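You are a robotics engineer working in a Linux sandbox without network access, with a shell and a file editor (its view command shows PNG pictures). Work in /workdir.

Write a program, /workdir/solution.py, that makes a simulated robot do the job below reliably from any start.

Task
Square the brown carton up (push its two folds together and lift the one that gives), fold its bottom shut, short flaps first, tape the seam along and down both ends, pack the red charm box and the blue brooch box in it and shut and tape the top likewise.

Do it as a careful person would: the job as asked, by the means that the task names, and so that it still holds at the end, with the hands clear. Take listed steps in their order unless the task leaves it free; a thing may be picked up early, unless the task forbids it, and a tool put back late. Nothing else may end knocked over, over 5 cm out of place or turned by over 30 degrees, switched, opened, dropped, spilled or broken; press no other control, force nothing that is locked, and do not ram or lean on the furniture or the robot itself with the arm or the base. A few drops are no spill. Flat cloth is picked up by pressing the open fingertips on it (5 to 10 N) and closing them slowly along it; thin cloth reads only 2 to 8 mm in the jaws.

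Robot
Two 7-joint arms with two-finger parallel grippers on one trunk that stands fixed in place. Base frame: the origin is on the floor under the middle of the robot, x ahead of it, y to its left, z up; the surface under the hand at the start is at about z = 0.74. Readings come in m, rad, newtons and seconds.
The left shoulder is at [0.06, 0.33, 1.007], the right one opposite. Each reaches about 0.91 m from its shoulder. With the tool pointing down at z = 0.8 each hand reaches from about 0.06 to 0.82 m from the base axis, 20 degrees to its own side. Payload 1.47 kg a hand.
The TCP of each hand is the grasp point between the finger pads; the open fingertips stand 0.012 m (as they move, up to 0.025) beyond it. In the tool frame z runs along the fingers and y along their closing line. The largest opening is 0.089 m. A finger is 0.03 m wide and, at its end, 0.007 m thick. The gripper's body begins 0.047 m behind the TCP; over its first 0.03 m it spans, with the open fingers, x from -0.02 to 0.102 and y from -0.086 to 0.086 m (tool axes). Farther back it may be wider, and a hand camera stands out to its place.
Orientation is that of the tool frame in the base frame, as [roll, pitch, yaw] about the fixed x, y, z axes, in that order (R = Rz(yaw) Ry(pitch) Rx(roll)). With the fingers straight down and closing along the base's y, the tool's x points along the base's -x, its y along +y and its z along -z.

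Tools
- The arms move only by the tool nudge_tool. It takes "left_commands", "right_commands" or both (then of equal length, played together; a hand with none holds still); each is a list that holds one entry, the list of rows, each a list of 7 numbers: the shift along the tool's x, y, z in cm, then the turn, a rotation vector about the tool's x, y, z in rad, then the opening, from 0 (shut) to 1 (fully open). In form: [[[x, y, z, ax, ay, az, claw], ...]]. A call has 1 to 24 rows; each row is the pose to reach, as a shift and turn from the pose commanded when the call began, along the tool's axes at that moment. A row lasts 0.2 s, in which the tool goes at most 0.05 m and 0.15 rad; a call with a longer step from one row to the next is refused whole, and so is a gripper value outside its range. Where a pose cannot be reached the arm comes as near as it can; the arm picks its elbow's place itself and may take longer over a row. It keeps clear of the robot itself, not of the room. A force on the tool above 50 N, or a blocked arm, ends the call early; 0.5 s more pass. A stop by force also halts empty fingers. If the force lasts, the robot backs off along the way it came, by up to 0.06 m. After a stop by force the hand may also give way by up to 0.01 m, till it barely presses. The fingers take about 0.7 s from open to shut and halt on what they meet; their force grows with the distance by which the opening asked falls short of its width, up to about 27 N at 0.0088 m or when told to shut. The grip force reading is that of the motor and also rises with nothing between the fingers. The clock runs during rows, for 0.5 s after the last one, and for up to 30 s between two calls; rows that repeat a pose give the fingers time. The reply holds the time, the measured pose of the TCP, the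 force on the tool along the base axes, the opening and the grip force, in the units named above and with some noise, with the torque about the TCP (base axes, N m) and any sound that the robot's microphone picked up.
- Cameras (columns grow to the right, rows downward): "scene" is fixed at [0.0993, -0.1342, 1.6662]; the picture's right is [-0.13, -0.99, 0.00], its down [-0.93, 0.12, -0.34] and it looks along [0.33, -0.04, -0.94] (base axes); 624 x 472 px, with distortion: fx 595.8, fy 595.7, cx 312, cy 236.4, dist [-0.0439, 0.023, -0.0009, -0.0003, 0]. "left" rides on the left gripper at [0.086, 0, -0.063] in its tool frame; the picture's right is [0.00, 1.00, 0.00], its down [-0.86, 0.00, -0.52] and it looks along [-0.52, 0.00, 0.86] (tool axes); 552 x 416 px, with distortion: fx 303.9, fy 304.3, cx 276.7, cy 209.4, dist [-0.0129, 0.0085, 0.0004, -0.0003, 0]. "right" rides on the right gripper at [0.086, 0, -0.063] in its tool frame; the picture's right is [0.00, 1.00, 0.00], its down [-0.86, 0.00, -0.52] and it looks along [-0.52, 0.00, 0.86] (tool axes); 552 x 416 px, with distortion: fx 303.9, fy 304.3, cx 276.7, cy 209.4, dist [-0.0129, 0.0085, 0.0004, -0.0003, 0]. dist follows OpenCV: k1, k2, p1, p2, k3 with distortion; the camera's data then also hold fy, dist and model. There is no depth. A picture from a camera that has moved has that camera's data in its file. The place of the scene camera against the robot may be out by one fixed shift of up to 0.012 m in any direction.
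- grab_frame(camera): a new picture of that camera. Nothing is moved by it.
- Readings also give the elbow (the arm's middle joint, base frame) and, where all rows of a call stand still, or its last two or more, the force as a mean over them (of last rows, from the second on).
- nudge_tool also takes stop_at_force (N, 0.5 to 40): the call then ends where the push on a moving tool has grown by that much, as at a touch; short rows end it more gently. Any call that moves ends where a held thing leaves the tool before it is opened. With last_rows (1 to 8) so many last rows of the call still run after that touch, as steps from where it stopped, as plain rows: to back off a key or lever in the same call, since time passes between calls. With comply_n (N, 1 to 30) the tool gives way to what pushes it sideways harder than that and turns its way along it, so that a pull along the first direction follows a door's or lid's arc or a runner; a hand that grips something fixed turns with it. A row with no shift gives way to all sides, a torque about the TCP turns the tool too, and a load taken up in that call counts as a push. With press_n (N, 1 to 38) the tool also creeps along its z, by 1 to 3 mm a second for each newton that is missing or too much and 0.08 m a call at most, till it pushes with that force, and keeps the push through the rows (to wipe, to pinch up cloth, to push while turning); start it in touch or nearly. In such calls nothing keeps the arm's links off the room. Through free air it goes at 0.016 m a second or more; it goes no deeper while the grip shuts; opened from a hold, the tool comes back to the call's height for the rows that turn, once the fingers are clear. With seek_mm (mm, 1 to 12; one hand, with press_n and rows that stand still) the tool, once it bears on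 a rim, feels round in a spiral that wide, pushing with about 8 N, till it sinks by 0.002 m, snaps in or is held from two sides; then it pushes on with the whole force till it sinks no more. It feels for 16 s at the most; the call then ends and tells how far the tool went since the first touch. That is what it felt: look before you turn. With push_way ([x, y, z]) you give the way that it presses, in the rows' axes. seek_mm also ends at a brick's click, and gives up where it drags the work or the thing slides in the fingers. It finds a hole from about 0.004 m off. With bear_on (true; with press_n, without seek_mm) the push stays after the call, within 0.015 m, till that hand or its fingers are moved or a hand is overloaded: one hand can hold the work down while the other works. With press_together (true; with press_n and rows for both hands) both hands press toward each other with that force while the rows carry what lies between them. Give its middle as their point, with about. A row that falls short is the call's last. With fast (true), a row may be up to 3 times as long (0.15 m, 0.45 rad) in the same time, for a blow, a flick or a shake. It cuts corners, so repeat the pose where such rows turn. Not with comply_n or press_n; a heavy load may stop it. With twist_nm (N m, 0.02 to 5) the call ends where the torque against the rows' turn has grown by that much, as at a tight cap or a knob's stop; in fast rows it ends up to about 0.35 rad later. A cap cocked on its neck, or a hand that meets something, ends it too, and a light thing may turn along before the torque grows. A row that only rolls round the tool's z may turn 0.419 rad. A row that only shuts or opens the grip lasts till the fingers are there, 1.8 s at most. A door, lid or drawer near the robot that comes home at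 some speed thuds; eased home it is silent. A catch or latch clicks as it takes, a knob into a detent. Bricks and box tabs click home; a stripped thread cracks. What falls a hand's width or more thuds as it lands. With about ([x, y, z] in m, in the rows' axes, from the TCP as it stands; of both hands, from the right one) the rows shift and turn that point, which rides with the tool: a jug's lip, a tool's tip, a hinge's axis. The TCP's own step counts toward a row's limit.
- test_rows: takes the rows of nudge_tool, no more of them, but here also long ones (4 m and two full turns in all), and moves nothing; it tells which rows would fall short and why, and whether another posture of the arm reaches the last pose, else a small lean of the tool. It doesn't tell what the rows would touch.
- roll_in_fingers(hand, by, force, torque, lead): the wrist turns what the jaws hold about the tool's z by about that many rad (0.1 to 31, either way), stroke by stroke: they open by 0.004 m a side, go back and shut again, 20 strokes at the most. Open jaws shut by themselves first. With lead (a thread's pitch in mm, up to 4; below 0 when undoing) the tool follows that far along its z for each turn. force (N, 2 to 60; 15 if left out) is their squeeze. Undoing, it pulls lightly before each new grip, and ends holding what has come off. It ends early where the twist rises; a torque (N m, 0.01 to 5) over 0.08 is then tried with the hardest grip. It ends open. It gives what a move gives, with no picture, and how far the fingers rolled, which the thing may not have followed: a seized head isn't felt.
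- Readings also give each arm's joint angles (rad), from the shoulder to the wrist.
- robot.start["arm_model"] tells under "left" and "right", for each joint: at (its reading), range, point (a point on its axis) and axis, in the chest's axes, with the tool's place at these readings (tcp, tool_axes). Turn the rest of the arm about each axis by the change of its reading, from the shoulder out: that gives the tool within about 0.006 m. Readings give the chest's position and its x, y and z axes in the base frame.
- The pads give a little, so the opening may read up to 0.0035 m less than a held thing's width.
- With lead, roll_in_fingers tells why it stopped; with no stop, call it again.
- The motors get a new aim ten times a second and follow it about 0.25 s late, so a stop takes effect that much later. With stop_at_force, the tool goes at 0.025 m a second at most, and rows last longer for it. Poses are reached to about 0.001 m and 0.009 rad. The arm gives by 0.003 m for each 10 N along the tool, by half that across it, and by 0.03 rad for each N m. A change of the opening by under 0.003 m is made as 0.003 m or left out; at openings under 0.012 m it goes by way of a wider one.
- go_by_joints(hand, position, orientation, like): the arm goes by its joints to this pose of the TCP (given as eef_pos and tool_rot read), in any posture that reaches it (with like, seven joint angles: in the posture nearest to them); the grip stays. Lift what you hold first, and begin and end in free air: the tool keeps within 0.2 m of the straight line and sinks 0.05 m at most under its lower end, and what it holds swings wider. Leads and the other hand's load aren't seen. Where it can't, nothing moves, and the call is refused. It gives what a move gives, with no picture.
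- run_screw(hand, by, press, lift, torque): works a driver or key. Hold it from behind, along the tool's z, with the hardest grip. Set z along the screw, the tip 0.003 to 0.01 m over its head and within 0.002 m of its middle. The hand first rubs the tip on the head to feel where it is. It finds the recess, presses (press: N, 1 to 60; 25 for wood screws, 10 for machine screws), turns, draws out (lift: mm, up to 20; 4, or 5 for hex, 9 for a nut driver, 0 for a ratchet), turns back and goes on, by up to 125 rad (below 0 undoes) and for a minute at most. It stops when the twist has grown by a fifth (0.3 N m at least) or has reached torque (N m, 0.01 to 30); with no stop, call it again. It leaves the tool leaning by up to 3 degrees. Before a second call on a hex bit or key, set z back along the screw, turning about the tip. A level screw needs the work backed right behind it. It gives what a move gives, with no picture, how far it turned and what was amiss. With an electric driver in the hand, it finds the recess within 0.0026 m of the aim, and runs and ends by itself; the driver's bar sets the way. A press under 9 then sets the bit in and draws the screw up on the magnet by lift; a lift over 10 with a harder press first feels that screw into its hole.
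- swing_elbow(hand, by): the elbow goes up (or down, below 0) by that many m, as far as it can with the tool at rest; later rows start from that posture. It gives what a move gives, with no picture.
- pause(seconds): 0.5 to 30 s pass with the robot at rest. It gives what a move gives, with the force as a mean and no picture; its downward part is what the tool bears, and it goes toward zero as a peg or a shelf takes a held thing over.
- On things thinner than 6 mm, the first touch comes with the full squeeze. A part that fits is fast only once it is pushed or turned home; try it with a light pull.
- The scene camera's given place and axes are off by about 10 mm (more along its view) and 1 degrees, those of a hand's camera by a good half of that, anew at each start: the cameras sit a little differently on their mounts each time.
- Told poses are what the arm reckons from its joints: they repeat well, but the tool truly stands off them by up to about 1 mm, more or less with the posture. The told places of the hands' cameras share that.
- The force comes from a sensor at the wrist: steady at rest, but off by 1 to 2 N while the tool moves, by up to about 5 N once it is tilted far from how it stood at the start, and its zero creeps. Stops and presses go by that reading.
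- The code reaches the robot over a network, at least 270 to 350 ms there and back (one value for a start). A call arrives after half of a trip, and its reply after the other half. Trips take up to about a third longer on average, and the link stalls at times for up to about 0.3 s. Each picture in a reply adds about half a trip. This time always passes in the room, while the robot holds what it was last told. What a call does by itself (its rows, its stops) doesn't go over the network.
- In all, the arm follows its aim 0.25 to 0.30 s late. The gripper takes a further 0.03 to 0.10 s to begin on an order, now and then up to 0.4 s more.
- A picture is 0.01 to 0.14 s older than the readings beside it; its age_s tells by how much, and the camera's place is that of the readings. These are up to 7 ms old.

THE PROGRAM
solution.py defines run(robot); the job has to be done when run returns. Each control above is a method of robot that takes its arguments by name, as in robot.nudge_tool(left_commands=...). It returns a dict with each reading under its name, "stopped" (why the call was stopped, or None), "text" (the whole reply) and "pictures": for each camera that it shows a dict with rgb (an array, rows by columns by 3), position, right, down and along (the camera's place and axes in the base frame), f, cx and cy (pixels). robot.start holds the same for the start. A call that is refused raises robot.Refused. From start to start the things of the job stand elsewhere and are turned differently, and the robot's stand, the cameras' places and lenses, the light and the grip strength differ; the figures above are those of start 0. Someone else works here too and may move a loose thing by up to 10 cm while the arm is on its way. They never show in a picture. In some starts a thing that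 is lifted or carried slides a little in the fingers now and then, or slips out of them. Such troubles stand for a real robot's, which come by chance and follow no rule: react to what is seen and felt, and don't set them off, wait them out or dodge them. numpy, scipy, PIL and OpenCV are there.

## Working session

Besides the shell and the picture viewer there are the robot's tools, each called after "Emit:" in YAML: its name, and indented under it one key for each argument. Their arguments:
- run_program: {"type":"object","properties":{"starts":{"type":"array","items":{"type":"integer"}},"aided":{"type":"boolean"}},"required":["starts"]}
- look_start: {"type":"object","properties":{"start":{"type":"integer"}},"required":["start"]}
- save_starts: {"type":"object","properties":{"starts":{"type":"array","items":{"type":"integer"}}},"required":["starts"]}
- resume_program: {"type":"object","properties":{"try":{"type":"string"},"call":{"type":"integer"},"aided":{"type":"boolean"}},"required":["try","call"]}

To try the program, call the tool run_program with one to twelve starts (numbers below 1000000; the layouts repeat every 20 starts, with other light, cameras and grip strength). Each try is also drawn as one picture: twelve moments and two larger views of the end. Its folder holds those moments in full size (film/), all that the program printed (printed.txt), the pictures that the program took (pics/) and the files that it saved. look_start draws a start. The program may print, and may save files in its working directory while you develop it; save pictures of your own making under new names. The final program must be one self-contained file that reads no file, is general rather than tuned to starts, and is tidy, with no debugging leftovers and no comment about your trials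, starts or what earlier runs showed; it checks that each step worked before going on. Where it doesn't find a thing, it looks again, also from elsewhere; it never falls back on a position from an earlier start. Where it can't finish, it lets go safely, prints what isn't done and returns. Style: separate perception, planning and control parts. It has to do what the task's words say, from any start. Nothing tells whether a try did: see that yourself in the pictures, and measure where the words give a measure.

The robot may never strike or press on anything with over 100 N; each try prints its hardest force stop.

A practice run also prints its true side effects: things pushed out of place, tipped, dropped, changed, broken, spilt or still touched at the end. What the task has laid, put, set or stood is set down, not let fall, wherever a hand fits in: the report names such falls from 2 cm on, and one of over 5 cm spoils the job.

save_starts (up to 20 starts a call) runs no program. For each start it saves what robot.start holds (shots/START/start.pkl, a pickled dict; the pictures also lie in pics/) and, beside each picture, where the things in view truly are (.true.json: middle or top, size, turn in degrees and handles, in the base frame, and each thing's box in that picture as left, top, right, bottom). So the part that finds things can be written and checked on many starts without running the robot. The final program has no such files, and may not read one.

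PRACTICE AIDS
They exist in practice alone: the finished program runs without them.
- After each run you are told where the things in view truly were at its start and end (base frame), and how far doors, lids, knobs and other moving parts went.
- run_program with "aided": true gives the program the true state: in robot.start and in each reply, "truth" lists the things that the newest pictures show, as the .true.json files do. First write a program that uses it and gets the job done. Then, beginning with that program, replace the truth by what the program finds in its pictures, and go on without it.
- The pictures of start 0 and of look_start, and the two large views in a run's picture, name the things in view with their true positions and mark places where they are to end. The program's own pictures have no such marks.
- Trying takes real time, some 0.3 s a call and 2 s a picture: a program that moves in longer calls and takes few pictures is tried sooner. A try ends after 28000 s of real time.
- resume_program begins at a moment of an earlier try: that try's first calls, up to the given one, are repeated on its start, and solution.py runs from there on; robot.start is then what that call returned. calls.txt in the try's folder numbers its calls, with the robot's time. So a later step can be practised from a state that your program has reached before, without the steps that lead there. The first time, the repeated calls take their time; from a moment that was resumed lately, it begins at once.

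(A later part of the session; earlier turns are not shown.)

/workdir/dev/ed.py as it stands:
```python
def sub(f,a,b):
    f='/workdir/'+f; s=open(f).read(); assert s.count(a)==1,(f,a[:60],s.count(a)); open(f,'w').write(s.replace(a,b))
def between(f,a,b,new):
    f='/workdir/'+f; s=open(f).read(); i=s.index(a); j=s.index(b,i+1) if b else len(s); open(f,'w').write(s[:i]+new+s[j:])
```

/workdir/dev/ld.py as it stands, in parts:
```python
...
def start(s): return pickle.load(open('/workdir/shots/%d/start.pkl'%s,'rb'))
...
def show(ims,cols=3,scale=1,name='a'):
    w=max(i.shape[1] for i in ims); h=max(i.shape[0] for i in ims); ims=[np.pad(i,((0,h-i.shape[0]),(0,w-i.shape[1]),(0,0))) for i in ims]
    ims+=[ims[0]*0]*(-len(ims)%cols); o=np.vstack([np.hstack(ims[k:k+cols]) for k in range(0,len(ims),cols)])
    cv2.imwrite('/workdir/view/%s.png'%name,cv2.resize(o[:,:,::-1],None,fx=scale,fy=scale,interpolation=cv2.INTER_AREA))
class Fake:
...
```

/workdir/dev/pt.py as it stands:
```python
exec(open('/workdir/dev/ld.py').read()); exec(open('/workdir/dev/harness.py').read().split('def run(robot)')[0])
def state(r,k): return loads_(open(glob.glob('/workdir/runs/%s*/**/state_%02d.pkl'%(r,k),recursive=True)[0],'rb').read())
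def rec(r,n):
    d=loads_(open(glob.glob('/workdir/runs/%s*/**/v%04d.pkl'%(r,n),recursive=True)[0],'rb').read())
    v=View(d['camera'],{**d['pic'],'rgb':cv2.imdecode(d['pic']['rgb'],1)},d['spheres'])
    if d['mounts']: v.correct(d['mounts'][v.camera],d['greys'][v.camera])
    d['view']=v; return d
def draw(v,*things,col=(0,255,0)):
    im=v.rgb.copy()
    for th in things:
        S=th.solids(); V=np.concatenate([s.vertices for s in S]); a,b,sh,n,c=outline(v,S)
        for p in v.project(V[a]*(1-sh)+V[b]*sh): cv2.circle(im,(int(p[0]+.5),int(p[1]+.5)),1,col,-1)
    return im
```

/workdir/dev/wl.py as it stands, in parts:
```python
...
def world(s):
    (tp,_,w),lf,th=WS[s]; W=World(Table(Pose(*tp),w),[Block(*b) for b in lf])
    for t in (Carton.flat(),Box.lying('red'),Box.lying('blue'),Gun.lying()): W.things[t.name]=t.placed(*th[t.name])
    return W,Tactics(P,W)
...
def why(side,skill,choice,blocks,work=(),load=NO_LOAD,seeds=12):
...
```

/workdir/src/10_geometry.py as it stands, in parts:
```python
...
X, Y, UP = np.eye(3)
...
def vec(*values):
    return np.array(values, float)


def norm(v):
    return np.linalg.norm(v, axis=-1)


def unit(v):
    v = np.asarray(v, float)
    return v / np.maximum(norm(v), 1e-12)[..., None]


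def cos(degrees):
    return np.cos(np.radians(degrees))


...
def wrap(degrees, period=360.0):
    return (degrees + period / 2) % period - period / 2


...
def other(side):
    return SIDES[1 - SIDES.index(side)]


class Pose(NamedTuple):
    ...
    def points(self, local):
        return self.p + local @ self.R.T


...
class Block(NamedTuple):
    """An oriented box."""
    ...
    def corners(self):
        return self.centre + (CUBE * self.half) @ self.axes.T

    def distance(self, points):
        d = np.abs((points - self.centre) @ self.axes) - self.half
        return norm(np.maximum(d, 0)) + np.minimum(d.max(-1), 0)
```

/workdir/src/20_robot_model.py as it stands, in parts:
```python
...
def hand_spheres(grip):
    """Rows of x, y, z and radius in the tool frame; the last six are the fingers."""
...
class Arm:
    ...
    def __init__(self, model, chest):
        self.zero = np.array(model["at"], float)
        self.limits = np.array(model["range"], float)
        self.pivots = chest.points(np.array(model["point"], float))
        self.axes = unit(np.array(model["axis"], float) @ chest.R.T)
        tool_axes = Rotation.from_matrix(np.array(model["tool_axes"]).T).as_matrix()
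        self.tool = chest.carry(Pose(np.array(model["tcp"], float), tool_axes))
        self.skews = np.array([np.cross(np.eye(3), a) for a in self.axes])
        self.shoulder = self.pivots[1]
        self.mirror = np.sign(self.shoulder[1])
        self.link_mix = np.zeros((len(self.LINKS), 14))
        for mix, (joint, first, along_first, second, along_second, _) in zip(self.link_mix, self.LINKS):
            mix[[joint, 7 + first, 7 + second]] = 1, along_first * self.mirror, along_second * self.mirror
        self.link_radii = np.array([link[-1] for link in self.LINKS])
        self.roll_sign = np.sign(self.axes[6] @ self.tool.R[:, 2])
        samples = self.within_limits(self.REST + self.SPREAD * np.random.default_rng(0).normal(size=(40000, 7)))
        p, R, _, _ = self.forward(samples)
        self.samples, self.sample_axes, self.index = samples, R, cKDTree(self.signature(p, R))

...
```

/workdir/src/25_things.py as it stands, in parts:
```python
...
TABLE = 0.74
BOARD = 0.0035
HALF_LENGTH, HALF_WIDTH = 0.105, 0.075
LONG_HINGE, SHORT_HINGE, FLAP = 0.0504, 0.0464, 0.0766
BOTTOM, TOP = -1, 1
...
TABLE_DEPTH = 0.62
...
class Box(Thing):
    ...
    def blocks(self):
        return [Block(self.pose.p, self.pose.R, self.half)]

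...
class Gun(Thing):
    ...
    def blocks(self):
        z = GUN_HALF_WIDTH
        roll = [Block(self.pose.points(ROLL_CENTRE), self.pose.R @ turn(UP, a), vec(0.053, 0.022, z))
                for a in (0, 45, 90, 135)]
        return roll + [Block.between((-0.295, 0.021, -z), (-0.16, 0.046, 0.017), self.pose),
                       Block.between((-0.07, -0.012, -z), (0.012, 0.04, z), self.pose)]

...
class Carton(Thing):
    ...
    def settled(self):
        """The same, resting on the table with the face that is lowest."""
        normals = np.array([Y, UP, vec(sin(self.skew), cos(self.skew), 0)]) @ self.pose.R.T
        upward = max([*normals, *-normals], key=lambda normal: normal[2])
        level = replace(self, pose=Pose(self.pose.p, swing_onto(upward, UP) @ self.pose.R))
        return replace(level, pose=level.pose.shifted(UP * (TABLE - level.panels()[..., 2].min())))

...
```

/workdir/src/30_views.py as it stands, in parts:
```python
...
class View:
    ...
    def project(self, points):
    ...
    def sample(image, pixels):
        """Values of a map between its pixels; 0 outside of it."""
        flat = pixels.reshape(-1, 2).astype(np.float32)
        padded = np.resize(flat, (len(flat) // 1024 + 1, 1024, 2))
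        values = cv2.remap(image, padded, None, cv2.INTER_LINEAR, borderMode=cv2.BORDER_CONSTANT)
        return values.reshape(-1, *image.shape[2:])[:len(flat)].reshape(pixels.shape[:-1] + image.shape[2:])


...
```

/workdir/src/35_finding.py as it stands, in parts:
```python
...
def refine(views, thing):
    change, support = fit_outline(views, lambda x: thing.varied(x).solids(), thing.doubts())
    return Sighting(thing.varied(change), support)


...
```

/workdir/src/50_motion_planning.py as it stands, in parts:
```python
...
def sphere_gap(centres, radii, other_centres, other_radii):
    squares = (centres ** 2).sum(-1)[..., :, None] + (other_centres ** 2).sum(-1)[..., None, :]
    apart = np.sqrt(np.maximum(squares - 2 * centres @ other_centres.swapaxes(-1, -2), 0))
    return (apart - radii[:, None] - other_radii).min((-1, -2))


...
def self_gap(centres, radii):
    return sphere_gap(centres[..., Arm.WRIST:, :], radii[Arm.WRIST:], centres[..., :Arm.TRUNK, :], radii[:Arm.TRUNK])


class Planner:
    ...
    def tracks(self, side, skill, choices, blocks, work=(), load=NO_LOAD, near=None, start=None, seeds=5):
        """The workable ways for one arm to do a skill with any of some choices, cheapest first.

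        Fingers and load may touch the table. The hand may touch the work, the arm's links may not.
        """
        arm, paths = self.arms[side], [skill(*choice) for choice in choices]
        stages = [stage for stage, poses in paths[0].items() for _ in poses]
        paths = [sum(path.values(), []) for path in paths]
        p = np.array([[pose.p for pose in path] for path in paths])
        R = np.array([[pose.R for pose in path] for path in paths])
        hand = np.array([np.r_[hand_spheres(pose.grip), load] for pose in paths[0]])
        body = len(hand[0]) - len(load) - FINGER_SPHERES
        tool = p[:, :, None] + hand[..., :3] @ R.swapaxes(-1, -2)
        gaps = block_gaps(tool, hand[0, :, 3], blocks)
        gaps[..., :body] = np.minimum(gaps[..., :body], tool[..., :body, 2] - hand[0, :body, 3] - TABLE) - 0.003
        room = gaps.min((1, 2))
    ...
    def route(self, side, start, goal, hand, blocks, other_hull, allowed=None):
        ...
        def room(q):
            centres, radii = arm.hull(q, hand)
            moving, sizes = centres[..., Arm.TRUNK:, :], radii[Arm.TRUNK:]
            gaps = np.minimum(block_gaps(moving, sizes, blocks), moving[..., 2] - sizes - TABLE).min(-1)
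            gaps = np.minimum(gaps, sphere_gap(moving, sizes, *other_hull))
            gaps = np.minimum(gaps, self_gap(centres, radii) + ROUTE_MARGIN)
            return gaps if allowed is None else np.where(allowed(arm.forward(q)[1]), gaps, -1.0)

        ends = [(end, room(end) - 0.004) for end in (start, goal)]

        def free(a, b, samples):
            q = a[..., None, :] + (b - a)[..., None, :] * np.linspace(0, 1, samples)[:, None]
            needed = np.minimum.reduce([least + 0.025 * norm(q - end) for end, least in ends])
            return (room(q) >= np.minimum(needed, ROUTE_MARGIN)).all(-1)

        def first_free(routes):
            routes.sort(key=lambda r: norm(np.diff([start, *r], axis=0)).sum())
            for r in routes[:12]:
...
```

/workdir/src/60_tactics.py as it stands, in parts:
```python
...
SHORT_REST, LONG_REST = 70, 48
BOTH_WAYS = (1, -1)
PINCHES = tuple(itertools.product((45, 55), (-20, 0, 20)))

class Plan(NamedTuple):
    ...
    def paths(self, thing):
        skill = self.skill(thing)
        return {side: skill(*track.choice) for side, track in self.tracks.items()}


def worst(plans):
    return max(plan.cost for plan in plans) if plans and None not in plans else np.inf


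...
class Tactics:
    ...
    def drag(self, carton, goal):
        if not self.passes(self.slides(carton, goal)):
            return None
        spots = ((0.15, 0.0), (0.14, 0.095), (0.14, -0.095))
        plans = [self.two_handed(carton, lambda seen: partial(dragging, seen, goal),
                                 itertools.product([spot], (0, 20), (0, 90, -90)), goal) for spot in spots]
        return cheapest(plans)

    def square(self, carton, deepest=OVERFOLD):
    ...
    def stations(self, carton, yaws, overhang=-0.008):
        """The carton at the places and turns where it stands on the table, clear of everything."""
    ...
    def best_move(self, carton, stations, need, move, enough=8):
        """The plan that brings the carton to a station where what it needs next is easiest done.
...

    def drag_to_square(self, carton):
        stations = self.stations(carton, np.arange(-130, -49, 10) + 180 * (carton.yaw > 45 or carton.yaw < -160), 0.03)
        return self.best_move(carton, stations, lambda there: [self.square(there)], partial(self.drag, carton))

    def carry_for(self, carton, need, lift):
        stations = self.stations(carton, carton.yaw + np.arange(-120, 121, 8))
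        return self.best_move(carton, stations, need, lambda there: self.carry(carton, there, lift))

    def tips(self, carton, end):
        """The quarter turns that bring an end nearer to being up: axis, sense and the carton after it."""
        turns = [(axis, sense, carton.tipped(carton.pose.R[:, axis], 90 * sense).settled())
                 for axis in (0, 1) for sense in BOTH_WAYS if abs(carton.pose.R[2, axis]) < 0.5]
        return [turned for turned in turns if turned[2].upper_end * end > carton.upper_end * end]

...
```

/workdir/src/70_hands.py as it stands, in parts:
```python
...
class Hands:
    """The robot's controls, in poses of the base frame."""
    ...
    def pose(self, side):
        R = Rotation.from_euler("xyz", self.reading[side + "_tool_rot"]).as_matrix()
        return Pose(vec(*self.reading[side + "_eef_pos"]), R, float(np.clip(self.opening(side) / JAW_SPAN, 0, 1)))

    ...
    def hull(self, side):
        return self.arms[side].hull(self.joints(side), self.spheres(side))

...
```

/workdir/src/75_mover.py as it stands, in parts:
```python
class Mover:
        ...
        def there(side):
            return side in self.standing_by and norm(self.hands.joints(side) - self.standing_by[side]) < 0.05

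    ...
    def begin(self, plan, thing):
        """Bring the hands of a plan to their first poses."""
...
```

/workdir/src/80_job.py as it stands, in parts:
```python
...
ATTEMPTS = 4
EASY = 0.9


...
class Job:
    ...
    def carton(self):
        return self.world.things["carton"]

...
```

Emit:
resume_program:
  try: "045_start0"
  call: 584
  aided: true

```text
start 0: the program crashed; ended at 1031 s after 19 calls; force stops 0; side effects: none; picture: runs/046_start0/film.png
truly, at the start (base frame, m): brown carton middle [0.413, -0.212, 0.742], turned -109.0 degrees; red charm box middle [0.511, 0.015, 0.755], turned 173.0 degrees; brown carton inside top [0.371, -0.198, 0.818], turned -109.0 degrees; blue brooch box middle [0.338, -0.003, 0.757], turned 3.0 degrees; red tape gun middle [0.385, -0.55, 0.769], turned 1.0 degrees; brown carton right top flap middle [0.435, -0.41, 0.744], turned to -0.0 degrees (shut 90.0, open 0.0); brown carton back top flap middle [0.449, -0.383, 0.751], turned to 0.0 degrees (shut 90.0, open 0.0); brown carton back wall middle [0.365, -0.354, 0.751], turned to 178.0 degrees (shut 90.0, open 0.0); brown carton back bottom flap middle [0.281, -0.326, 0.751], turned to 0.0 degrees (shut 90.0, open 0.0); brown carton front top flap middle [0.497, -0.241, 0.742], turned to 0.0 degrees (shut 90.0, open 0.0); brown carton left bottom flap middle [0.342, -0.156, 0.748], turned to 0.0 degrees (shut 90.0, open 0.0); brown carton left top flap middle [0.503, -0.211, 0.748], turned to 0.0 degrees (shut 90.0, open 0.0); carton leaflet middle [0.668, -0.22, 0.873], turned -88.0 degrees; brown carton left wall middle [0.423, -0.184, 0.748], turned to 2.0 degrees (shut 90.0, open 0.0); brown carton front bottom flap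 middle [0.329, -0.184, 0.742], turned to 0.0 degrees (shut 90.0, open 0.0)
truly, at the end (base frame, m): brown carton middle [0.432, -0.235, 0.792], turned -136.0 degrees; brown carton right top flap middle [0.326, -0.228, 0.839], turned to 90.0 degrees (shut 90.0, open 0.0); brown carton back top flap middle [0.348, -0.156, 0.843], turned to 90.2 degrees (shut 90.0, open 0.0); brown carton right wall middle [0.3, -0.256, 0.792], turned to 87.4 degrees (shut 90.0, open 0.0); brown carton front top flap middle [0.406, -0.208, 0.843], turned to 90.3 degrees (shut 90.0, open 0.0); brown carton back wall middle [0.321, -0.129, 0.792], turned to 92.6 degrees (shut 90.0, open 0.0); brown carton left top flap middle [0.427, -0.136, 0.839], turned to 90.0 degrees (shut 90.0, open 0.0); brown carton left wall middle [0.454, -0.108, 0.792], turned to 87.4 degrees (shut 90.0, open 0.0); red tape gun middle [0.386, -0.552, 0.769], turned 2.0 degrees; carton leaflet middle [0.668, -0.22, 0.873], turned -88.0 degrees
truly, parts that move: brown carton right top flap turns from 90 (shut) to 0 (open) degrees: -0 at the start, -0 to 90 on the way, 90 at the end; brown carton back top flap turns from 90 (shut) to 0 (open) degrees: 0 at the start, 0 to 90.2 on the way, 90.2 at the end; brown carton back wall turns from 90 (shut) to 0 (open) degrees: 178 at the start, 92.6 to 178 on the way, 92.6 at the end; brown carton back bottom flap turns from 90 (shut) to 0 (open) degrees: 0 at the start, 0 to 0 on the way, 0 at the end; brown carton front top flap turns from 90 (shut) to 0 (open) degrees: 0 at the start, 0 to 90.3 on the way, 90.3 at the end; brown carton left bottom flap turns from 90 (shut) to 0 (open) degrees: 0 at the start, 0 to 89.8 on the way, 89.7 at the end; brown carton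 left top flap turns from 90 (shut) to 0 (open) degrees: 0 at the start, 0 to 90 on the way, 90 at the end; brown carton left wall turns from 90 (shut) to 0 (open) degrees: 2 at the start, 2 to 87.4 on the way, 87.4 at the end
   #588 nudge_tool stopped in row 6 (right hand): the force on the tool changed by as muc
   #597 see 377,-182,-136 sk87 90,90,90,90 s0.95 err 1,0,2/-0.0 | sk87 B?,?,90,? T90,90,90,90 @432,-235
   #597 see tape gun s0.85 err 1,1,0/1.1
   #600 REFUSED go_by_joints it found no way there; nothing moved left [ 1.04   0.185  0.094  1.778 -0.38   1.049  0.866] [ 1.353  0.458  0.046  1.745 -0.671  0.84   0.226] other [-0.297 -0.326 -0.578  1.78   0.291  1.651  0.316]
   #603 REFUSED go_by_joints it found no way there; nothing moved left [ 1.192  0.372  0.129  1.751 -0.606  0.923  0.456] [ 1.353  0.458  0.046  1.745 -0.671  0.84   0.226] other [-0.297 -0.326 -0.578  1.78   0.291  1.651  0.314]
Traceback (most recent call last):
  File "solution.py", line 2308, in run
    if 'EXP_' in G_: return EXP_(job,R)
                            ~~~~^^^^^^^
  File "solution.py", line 2331, in EXP_
    if not done and job.mover.point_camera(side,t+heading(c.yaw+a)*e*d+UP*z,t): job.eyes.look(side); done=1; print(e,a,d,z,side,R.n)
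                    ~~~~~~~~~~~~~~~~~~~~~~^^^^^^^^^^^^^^^^^^^^^^^^^^^^^^^^^^^^
  File "solution.py", line 1836, in point_camera
    return any(self.reach({side: (track.q[0], grip)}) for track in tracks[:4])
  File "solution.py", line 1836, in <genexpr>
    return any(self.reach({side: (track.q[0], grip)}) for track in tracks[:4])
               ~~~~~~~~~~^^^^^^^^^^^^^^^^^^^^^^^^^^^^
  File "solution.py", line 1825, in reach
    raise Setback(f"the {side} arm did not get through: {stop}")
<run_path>.Setback: the left arm did not get through: it found no way there; nothing moved
```

```bash
cd /workdir && export OMP_NUM_THREADS=1 OPENBLAS_NUM_THREADS=1 && cat > /tmp/b.py <<'E'
exec(open('/workdir/dev/pt.py').read())
S=state('045',16); W=S['job']['world']; H=Hands(Fake({**start(0)})); a=H.arms['left']
for q in (vec(1.192,0.372,0.129,1.751,-0.606,0.923,0.456),vec(1.353,0.458,0.046,1.745,-0.671,0.84,0.226)):
    c,r=a.hull(q,hand_spheres(1.0)); print(a.pose(q).p,a.pose(q).R[:,2],'table',(c[5:,2]-r[5:]-TABLE).min().round(3),[float((b.distance(c[5:])-r[5:]).min().round(3)) for b in W.blocks()],self_gap(c,r))
E
python3 /tmp/b.py
```

```text
[ 0.293 -0.23   0.93 ] [ 0.443 -0.061 -0.894] table 0.158 [0.178, 0.064, 0.296, 0.324, 0.468, 0.458, 0.512, 0.052] 0.31035246886398654
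[ 0.247 -0.262  0.891] [ 0.473 -0.113 -0.874] table 0.116 [0.122, 0.041, 0.318, 0.371, 0.509, 0.401, 0.524, 0.053] 0.3120591594524471
```

```bash
cd /workdir && export OMP_NUM_THREADS=1 OPENBLAS_NUM_THREADS=1 && cat >> dev/wl.py <<'E'
def top(W,*extra,label=''):
    S=300; im=np.full((250,370,3),255,np.uint8)
    def px(p): return np.int32(np.c_[(0.45-p[:,1])*S,(0.92-p[:,0])*S])
    def poly(p,c): cv2.polylines(im,[cv2.convexHull(px(p))],True,c,1,cv2.LINE_AA)
    poly(W.table.pose.points(np.array([(0,0,0),(0,W.table.width,0),(TABLE_DEPTH,0,0),(TABLE_DEPTH,W.table.width,0.)])),(120,120,120))
    for b in W.fixtures[:4]: poly(b.corners(),(0,0,0))
    for n,t in W.things.items():
        for b in t.blocks(): poly(b.corners(),{'carton':(150,100,0),'red box':(255,0,0),'blue box':(0,0,255),'tape gun':(255,120,0)}[n])
    for t in extra: poly(t.blocks()[0].corners(),(0,170,0))
    cv2.putText(im,str(label),(4,16),0,0.55,(0,0,0),1); return im
E
cat > /tmp/b.py <<'E'
exec(open('/workdir/dev/wl.py').read())
show([top(world(s)[0],label='%d yaw %d'%(s,world(s)[0].things['carton'].yaw)) for s in range(20)],4)
E
python3 /tmp/b.py
```

```text
(no output)
```

View /workdir/view/a.png

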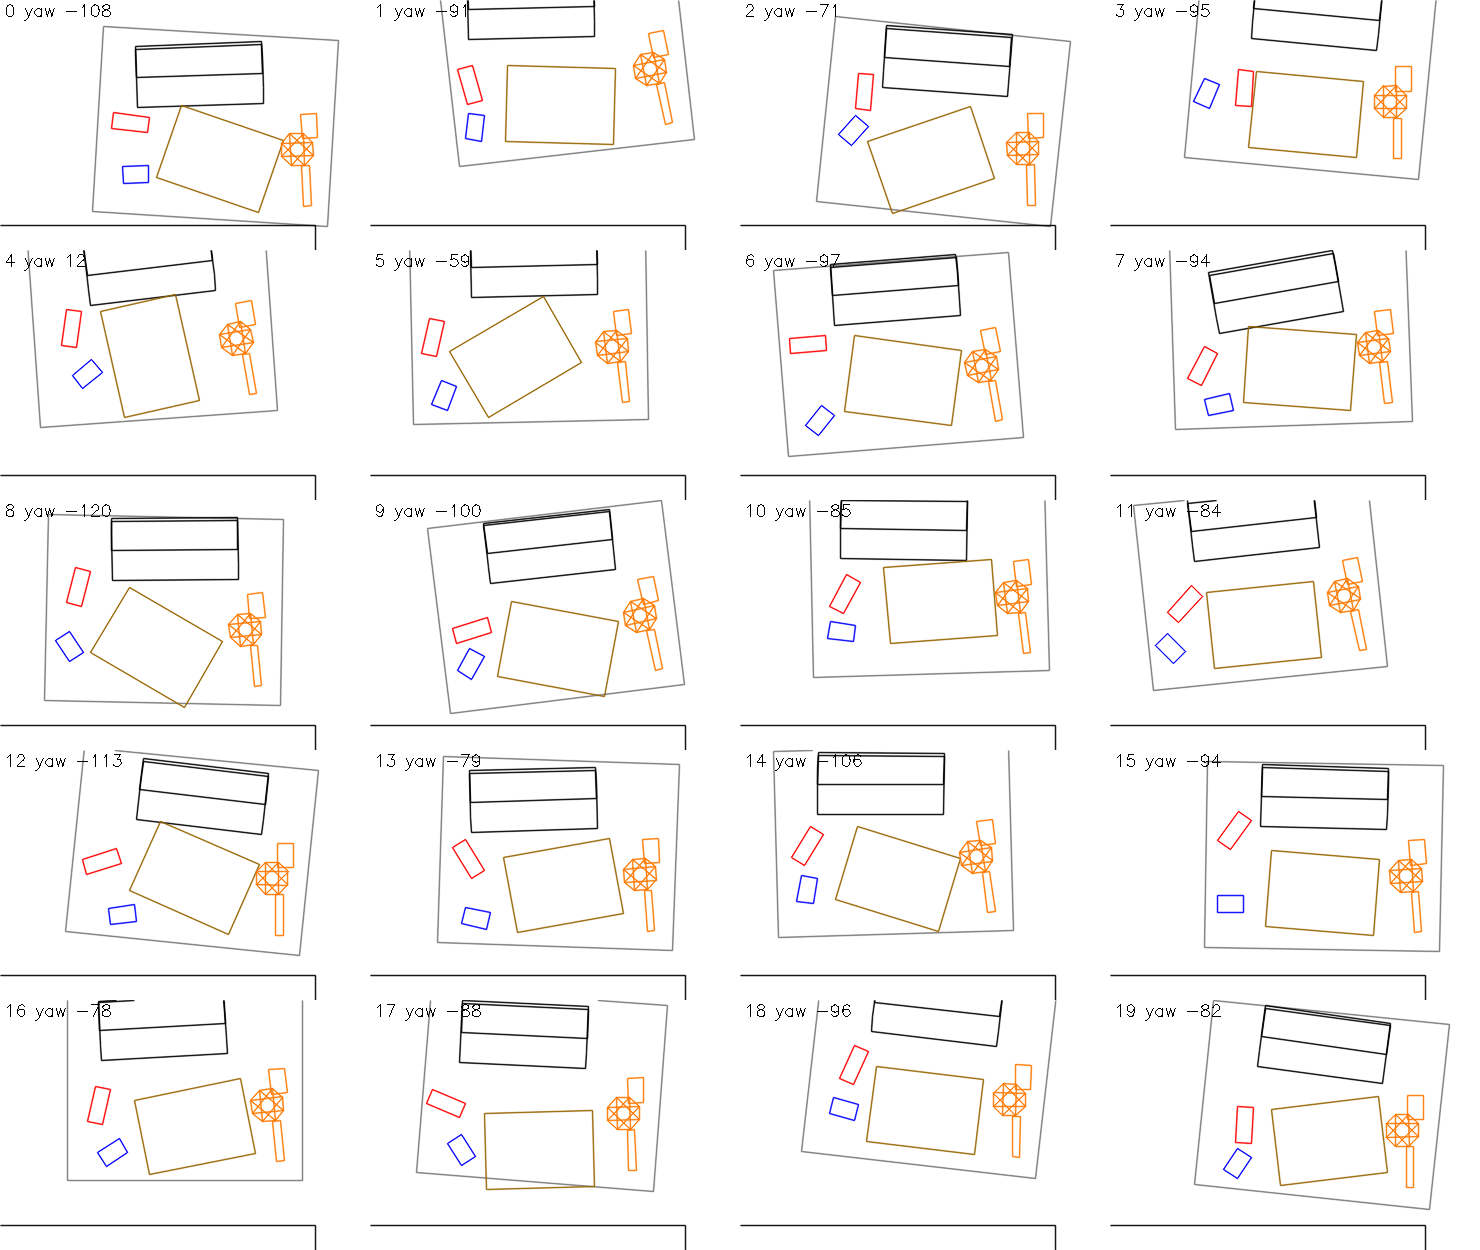

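```bash
cd /workdir && grep -h -i -E "short|stopped|reach|blocked" runs/0[0-3]*/printed.txt | grep -v "short flaps" | sed -E 's/[0-9]+(\.[0-9]+)?/N/g' | cut -c1-260 | sort | uniq -c | sort -rn | head -24; ps aux | head -20; nproc
```

```text
      9 STOP stopped in row N (right hand): the force on the tool changed by as much as was asked; the commanded pose now lies on the row's line, as far along as the tool got
      2 STOP stopped in row N (right hand): the force on the tool passed its limit at N N (the readings are from after the
      2 STOP stopped in row N (left hand): the force on the tool passed its limit at N N (the readings are from after the stop) (hand on the other arm); the commanded pose is now the measured one
      2    #N nudge_tool stopped in row N (right hand): the held thing left the tool; the comma
      1 stopped in row N (right hand): the force on the tool changed by as much as was asked; the commanded pose now lies on the row's line, as far along as the tool got
      1 short t=N FL [N, N, -N] FR [N, -N, N] | lbf=N lw=N rbf=N rw=N ([N, -N, N], -N, N)
      1 short t=N FL [N, N, -N] FR [N, -N, N] | lbf=N lw=N rbf=N ([N, -N, N], -N, N)
      1 dict_keys(['stopped', 'text', 'clock', 'left_eef_pos', 'left_tool_rot', 'left_wrist_force', 'left_moment', 'left_opening', 'left_gripper_force', 'left_joint angles', 'left_elbow', 'right_eef_pos', 'right_tool_rot', 'right_wrist_force', 'right_moment', 'right_o
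      1 chest axes: [[N, N, N], [-N, N, N], [N, N, N]] dict_keys([]) dict_keys(['stopped', 'text', 'clock', 'left_eef_pos', 'left_tool_rot', 'left_wrist_force', 'left_moment', 'left_opening', 'left_gripper_force', 'left_joint angles', 'left_elbow', 'right_eef_pos', 'r
      1 STOP stopped in row N (right hand): the force on the tool passed its limit at N N (the readings are from after the stop) (hand on the other arm); the commanded pose is now the measured one
      1 STOP stopped in row N (right hand): the arm was blocked; the commanded pose is now the measured one
      1 STOP stopped in row N (right hand): the arm was blocked (hand on something outside); the commanded pose is now the measured one
      1 STOP stopped in row N (left hand): the held thing left the tool; the commanded pose is now the measured one
      1 STOP stopped in row N (left hand): the force on the tool passed its limit at N N (the readings are from after the stop); the commanded pose is now the measured one
      1 STOP stopped in row N (left hand): the force on the tool changed by as much as was asked; the commanded pose now lies on the row's line, as far along as the tool got
      1 STOP stopped in row N (left hand): the arm was blocked (hand on the other arm); the commanded pose is now the measured one
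      1 JSTOP stopped (left hand): the force on the tool passed its limit at N N (the readings are from after the stop); the commanded pose is now the measured one
      1 FAIL #N Setback('stopped in row N (left hand): the force on the tool passed its limit at N N (the readings are from after the stop); the commanded pose is now the measured one')
      1    #N nudge_tool stopped in row N (left hand): the force on the tool passed its limit a
USER       PID %CPU %MEM    VSZ   RSS TTY      STAT START   TIME COMMAND
root         1  0.2  0.3  64896 12856 ?        S<Ll 20:44   0:09 /process_api --firecracker-init --addr 0.0.0.0:2024 --max-ws-buffer-size 32768 --block-local-connections --log-vsock-port 5002 --control-vsock-port 5001 --listen-vsock-port 2024 --tcp-readiness-only --auth-required
root         2  0.0  0.0      0     0 ?        S    20:44   0:00 [kthreadd]
root         3  0.0  0.0      0     0 ?        S    20:44   0:00 [pool_workqueue_release]
root         4  0.0  0.0      0     0 ?        I<   20:44   0:00 [kworker/R-rcu_gp]
root         5  0.0  0.0      0     0 ?        I<   20:44   0:00 [kworker/R-sync_wq]
root         6  0.0  0.0      0     0 ?        I<   20:44   0:00 [kworker/R-kvfree_rcu_reclaim]
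root         7  0.0  0.0      0     0 ?        I<   20:44   0:00 [kworker/R-slub_flushwq]
root         8  0.0  0.0      0     0 ?        I<   20:44   0:00 [kworker/R-netns]
root        10  0.0  0.0      0     0 ?        I<   20:44   0:00 [kworker/0:0H-kblockd]
root        13  0.0  0.0      0     0 ?        I<   20:44   0:00 [kworker/R-mm_percpu_wq]
root        14  0.0  0.0      0     0 ?        S    20:44   0:00 [ksoftirqd/0]
root        15  0.0  0.0      0     0 ?        I    20:44   0:00 [rcu_preempt]
root        16  0.0  0.0      0     0 ?        S    20:44   0:00 [rcu_exp_par_gp_kthread_worker/0]
root        17  0.0  0.0      0     0 ?        S    20:44   0:00 [rcu_exp_gp_kthread_worker]
root        18  0.0  0.0      0     0 ?        S    20:44   0:00 [migration/0]
root        19  0.0  0.0      0     0 ?        I<   20:44   0:00 [kworker/R-vmap_drain]
root        20  0.0  0.0      0     0 ?        I<   20:44   0:00 [kworker/R-vmap_drain_helpers]
root        21  0.0  0.0      0     0 ?        S    20:44   0:00 [cpuhp/0]
root        22  0.0  0.0      0     0 ?        S    20:44   0:00 [cpuhp/1]
2
```

```bash
cd /workdir && export OMP_NUM_THREADS=1 OPENBLAS_NUM_THREADS=1 && cat > /tmp/b.py <<'E'
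exec(open('/workdir/dev/pt.py').read())
ims=[]
def unroll(v,c,end):
    s=np.arange(-0.185,0.185,0.001); y=np.arange(-0.075,0.075,0.001); L=HALF_LENGTH+BOARD; h=LONG_HINGE+BOARD
    P=np.stack(np.broadcast_arrays(np.clip(s,-L,L)[None]-y[:,None]*cos(c.skew),y[:,None],end*(h-np.maximum(np.abs(s)-L,0))[None]),-1)
    N=np.where((np.abs(s)>L)[:,None],np.sign(s)[:,None]*X,end*UP)@c.pose.R.T; P=c.pose.points(P)
    face=(unit(v.pose.p-P)*N).sum(-1); px=v.project(P); im=v.sample(v.rgb,px)*(face>0.08)[...,None]
    t=norm(v.sample(v.tint,px)-v.grey)
    return np.uint8(im),t,face,s,y
for r,ns,end in (('042',(311,312,313),BOTTOM),('043',(340,341,342),BOTTOM),('043',(370,371,372),BOTTOM),('045',(601,602,603),TOP)):
    ds=[rec(r,n) for n in ns]; c=ds[0]['world'].things['carton']; c=replace(c,flaps={**c.flaps,BOTTOM:np.full(4,90.)},taped=(BOTTOM,),skew=87.4).settled(); c=refine([d['view'] for d in ds],c).thing
    for d in ds:
        im,t,face,s,y=unroll(d['view'],c,end); ims.append(im); o=[]
        for a,b in ((-0.14,-0.115),(-0.09,-0.05),(0.05,0.09),(0.115,0.14)):
            m=(s>a)&(s<b); p=t[:,m].mean(1); base=np.median(p[np.abs(np.abs(y)-0.048)<0.01]); top=np.median(p[np.abs(y)<0.012]); k=(p>(base+top)/2)&(np.abs(y)<0.05)
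            o.append('f%.2f %.2f/%.2f c%.1f'%(face[75,m].mean(),base,top,y[k].mean()*1000) if face[75,m].mean()>0.08 and k.any() else '-')
        print(r,d['camera'],' | '.join(o))
show(ims,3,1.2)
E
python3 /tmp/b.py
```

```text
042 scene f0.20 0.39/0.50 c1.4 | f0.94 0.36/0.92 c-2.0 | f0.89 0.38/1.01 c-1.0 | -
042 left - | f0.63 0.33/0.89 c-3.5 | f0.66 0.36/1.03 c-2.5 | -
042 right f0.23 0.37/0.67 c-5.0 | f0.54 0.28/0.75 c1.5 | f0.49 0.33/0.95 c2.5 | -
043 scene f0.88 0.37/1.00 c0.0 | - | - | -
043 left f0.50 0.35/1.01 c0.5 | f0.26 0.46/0.43 c1.5 | f0.22 0.42/0.72 c-6.5 | -
043 right f0.56 0.33/0.91 c-0.5 | - | - | -
043 scene - | - | - | f0.10 0.25/0.32 c0.5
043 left - | - | - | -
043 right - | - | - | -
045 scene - | f0.93 0.39/0.97 c-1.0 | f0.96 0.38/0.90 c-1.0 | -
045 left f0.24 0.43/0.51 c5.0 | f0.78 0.33/0.95 c-1.5 | f0.69 0.29/0.85 c-2.0 | -
045 right - | f0.56 0.35/0.97 c3.0 | f0.64 0.34/0.80 c2.5 | f0.44 0.39/0.68 c-2.0
```

View /workdir/view/a.png

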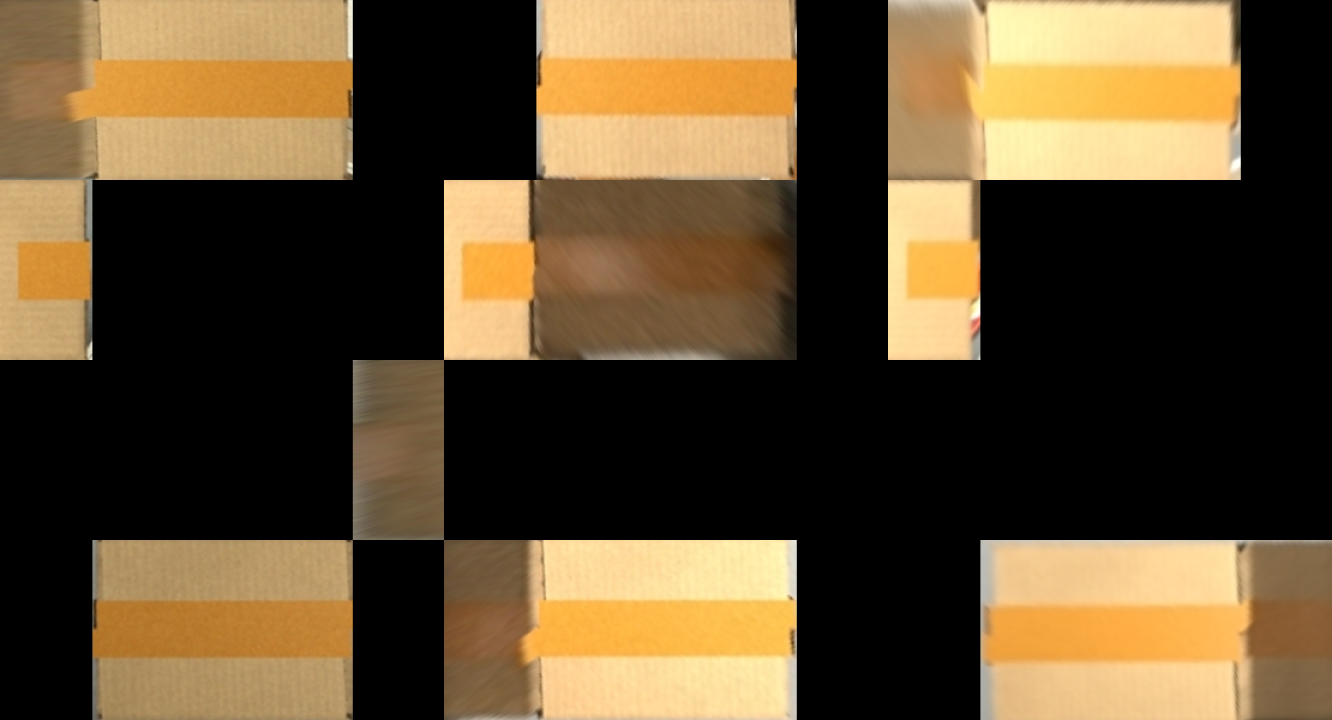

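```bash
cd /workdir && export OMP_NUM_THREADS=1 OPENBLAS_NUM_THREADS=1 && cp -r src /tmp/src_045 && cp /tmp/b.py dev/unroll.py && python3 - <<'E'
exec(open('dev/ed.py').read())
f='src/50_motion_planning.py'
sub(f,'''        stages = [stage for stage, poses in paths[0].items() for _ in poses]
''','''        blocks = [*blocks, self.arms[other(side)].pedestal]
        stages = [stage for stage, poses in paths[0].items() for _ in poses]
''')
sub(f,'''        ends = [(end, room(end) - 0.004) for end in (start, goal)]
''','''        if sphere_gap(*arm.hull(goal, hand), *other_hull) < 0:
            return None
        ends = [(end, room(end) - 0.004) for end in (start, goal)]
''')
sub('src/20_robot_model.py','''        self.mirror = np''','''        self.pedestal = Block(self.shoulder - UP * 0.1, np.eye(3), vec(0.09, 0.11, 0.19))
        self.mirror = np''')
f='src/60_tactics.py'
between(f,'    def drag_to_square','    def carry_for','''    def drag_to_square(self, carton):
        """A slide to where the flat carton can be squared up, or else to where such a slide can begin."""
        yaws = [yaw for yaw in np.r_[-130:-49:10, 50:131:10] if abs(wrap(yaw - carton.yaw)) < 125]
        goals = [there for there in self.stations(carton, yaws, 0.06) if worst([self.square(there)]) < HARD]

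        def onward(there):
            return [next(filter(None, (self.drag(there, goal) for goal in sorted(goals, key=there.distance)[:8])), None)]

        return (self.best_move(carton, goals, lambda there: [self.square(there)], partial(self.drag, carton))
                or self.best_move(carton, self.stations(carton, carton.yaw + np.arange(-60, 61, 10), 0.13) * bool(goals),
                                  onward, partial(self.drag, carton)))

''')
sub(f,'BOTH_WAYS = (1, -1)\n','EASY, HARD = 0.9, 2.5\nBOTH_WAYS = (1, -1)\n')
sub('src/80_job.py','EASY = 0.9\n','')
E
cat > /tmp/c.py <<'E'
exec(open('/workdir/dev/wl.py').read())
ims=[]
for s in map(int,sys.argv[2:]):
    W,T=world(s); c=W.things['carton']; t0=time.time(); o=[]; gs=[]
    for k in range(3):
        cost=worst([T.square(c)]); o.append('sq %.2f'%cost)
        if cost<(EASY if k==0 else HARD): break
        p=T.drag_to_square(c)
        if not p: o.append('NONE'); break
        c=p.goal; gs.append(c); o.append('drag %.2f yaw %d'%(p.cost,c.yaw))
    print(s,*o,'%.0fs'%(time.time()-t0),flush=True); ims.append(top(W,*gs,label=s))
show(ims,4,name=sys.argv[1])
E
python3 /tmp/c.py a 3 4 12 8 17 5 7 9 & python3 /tmp/c.py b 0 1 2 6 10 11 13 14 15 16 18 19; wait
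```

```text
3 sq inf drag 0.43 yaw -100 sq 0.71 2s
0 sq inf drag 0.41 yaw -99 sq 0.79 2s
4 sq inf drag 1.40 yaw -90 sq 0.88 1s
12 sq inf NONE 1s
1 sq 1.11 drag 0.43 yaw -109 sq 0.57 12s
8 sq 2.42 drag 0.35 yaw -100 sq 0.71 15s
2 sq inf drag 0.43 yaw -100 sq 1.09 7s
6 sq 0.67 0s
17 sq inf drag 0.40 yaw -99 sq 0.96 4s
10 sq inf drag 0.42 yaw -110 sq 0.92 9s
5 sq inf drag 0.34 yaw -100 sq 0.46 14s
7 sq inf drag 0.36 yaw -90 sq 0.86 2s
11 sq inf drag 0.27 yaw -100 sq 0.49 12s
13 sq inf drag 0.36 yaw -90 sq 0.92 4s
14 sq 0.61 0s
9 sq 1.12 drag 0.39 yaw -100 sq 0.90 9s
15 sq 1.09 drag 0.41 yaw -110 sq 0.52 11s
16 sq inf drag 0.37 yaw -90 sq 0.87 2s
18 sq inf drag 0.41 yaw -90 sq 0.66 5s
19 sq inf drag 0.43 yaw -100 sq 1.25 3s
```

```bash
cd /workdir && export OMP_NUM_THREADS=1 OPENBLAS_NUM_THREADS=1 && cat > /tmp/d.py <<'E'
exec(open('/workdir/dev/wl.py').read())
W,T=world(12); c=W.things['carton']; S=T.stations(c,np.r_[-130:-49:10],0.06); print(len(S))
for x in S[::max(1,len(S)//10)]:
    print('%.0f,%.0f,%.0f'%(*x.pose.p[:2]*1000,x.yaw))
    for side,role in (('left',-1),('right',1)):
        if not P.tracks(side,partial(squaring,x,138),[(role,1),(role,-1)],W.blocks('carton'),x.blocks()):
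            for cam in (1,-1): why(side,partial(squaring,x,138),(role,cam),W.blocks('carton'),x.blocks())
E
python3 /tmp/d.py | cut -c1-150
```

```text
7
430,-216,-130
right (1, 1) room 0.051@down/3 stretch 0.22-0.39 IK lost at 1 near 0.0 [-0.48 -0.48  0.3   3.07  0.94  0.56 -0.31]
right (1, -1) room 0.054@down/7 stretch 0.22-0.39 n 1 link 0.146 self 0.076
350,-208,-100
left (-1, 1) room -0.018@rise/11 stretch 0.39-0.49 n 10 link 0.136 self 0.182
left (-1, -1) room -0.018@rise/14 stretch 0.39-0.49 n 1 link 0.134 self 0.15
390,-212,-80
left (-1, 1) room -0.018@rise/11 stretch 0.28-0.48 IK lost at 14 clear 0.0014 [-1.74  1.13  2.05  2.85 -0.75  0.68  1.16]
left (-1, -1) room -0.018@rise/14 stretch 0.28-0.48 IK lost at 14 clear 0.0014 [-1.74  1.12  2.05  2.85 -0.74  0.68 -1.99]
right (1, 1) room -0.003@down/10 stretch 0.35-0.42 n 12 link 0.151 self 0.157
right (1, -1) room -0.003@down/7 stretch 0.35-0.42 n 7 link 0.119 self 0.158
410,-214,-80
left (-1, 1) room -0.015@rise/11 stretch 0.30-0.49 IK lost at 14 clear 0.0016 [-1.68  1.08  2.    2.79 -0.75  0.65  1.14]
left (-1, -1) room -0.015@rise/14 stretch 0.30-0.49 IK lost at 14 clear 0.0016 [-1.68  1.08  2.    2.79 -0.75  0.65 -2.  ]
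right (1, 1) room -0.013@near/14 stretch 0.37-0.44 n 12 link 0.151 self 0.177
right (1, -1) room -0.013@near/11 stretch 0.37-0.44 n 10 link 0.142 self 0.177
473,-190,-80
right (1, 1) room -0.013@near/14 stretch 0.44-0.49 n 12 link 0.151 self 0.238
right (1, -1) room -0.013@near/11 stretch 0.44-0.49 n 7 link 0.151 self 0.237
410,-214,-70
left (-1, 1) room -0.001@rise/11 stretch 0.24-0.48 IK lost at 14 clear 0.0065 [ 0.02 -0.35  0.18  2.65 -2.15 -0.74  2.95]
left (-1, -1) room -0.001@rise/14 stretch 0.24-0.48 IK lost at 14 clear 0.0045 [ 0.22 -0.34  0.02  2.63 -2.23 -0.68 -0.11]
right (1, 1) room -0.021@down/14 stretch 0.37-0.48 n 12 link 0.151 self 0.182
right (1, -1) room -0.021@down/11 stretch 0.37-0.48 n 12 link 0.151 self 0.182
453,-188,-70
left (-1, 1) room -0.018@rise/11 stretch 0.27-0.49 IK lost at 14 clear 0.0028 [-0.44 -0.24  0.49  2.55 -2.12 -0.82  2.81]
left (-1, -1) room -0.018@rise/14 stretch 0.27-0.49 IK lost at 14 clear 0.0028 [-0.44 -0.24  0.49  2.55 -2.12 -0.82 -0.33]
right (1, 1) room -0.004@down/10 stretch 0.42-0.51 n 12 link 0.151 self 0.225
right (1, -1) room -0.004@down/7 stretch 0.42-0.51 n 12 link 0.151 self 0.228
```

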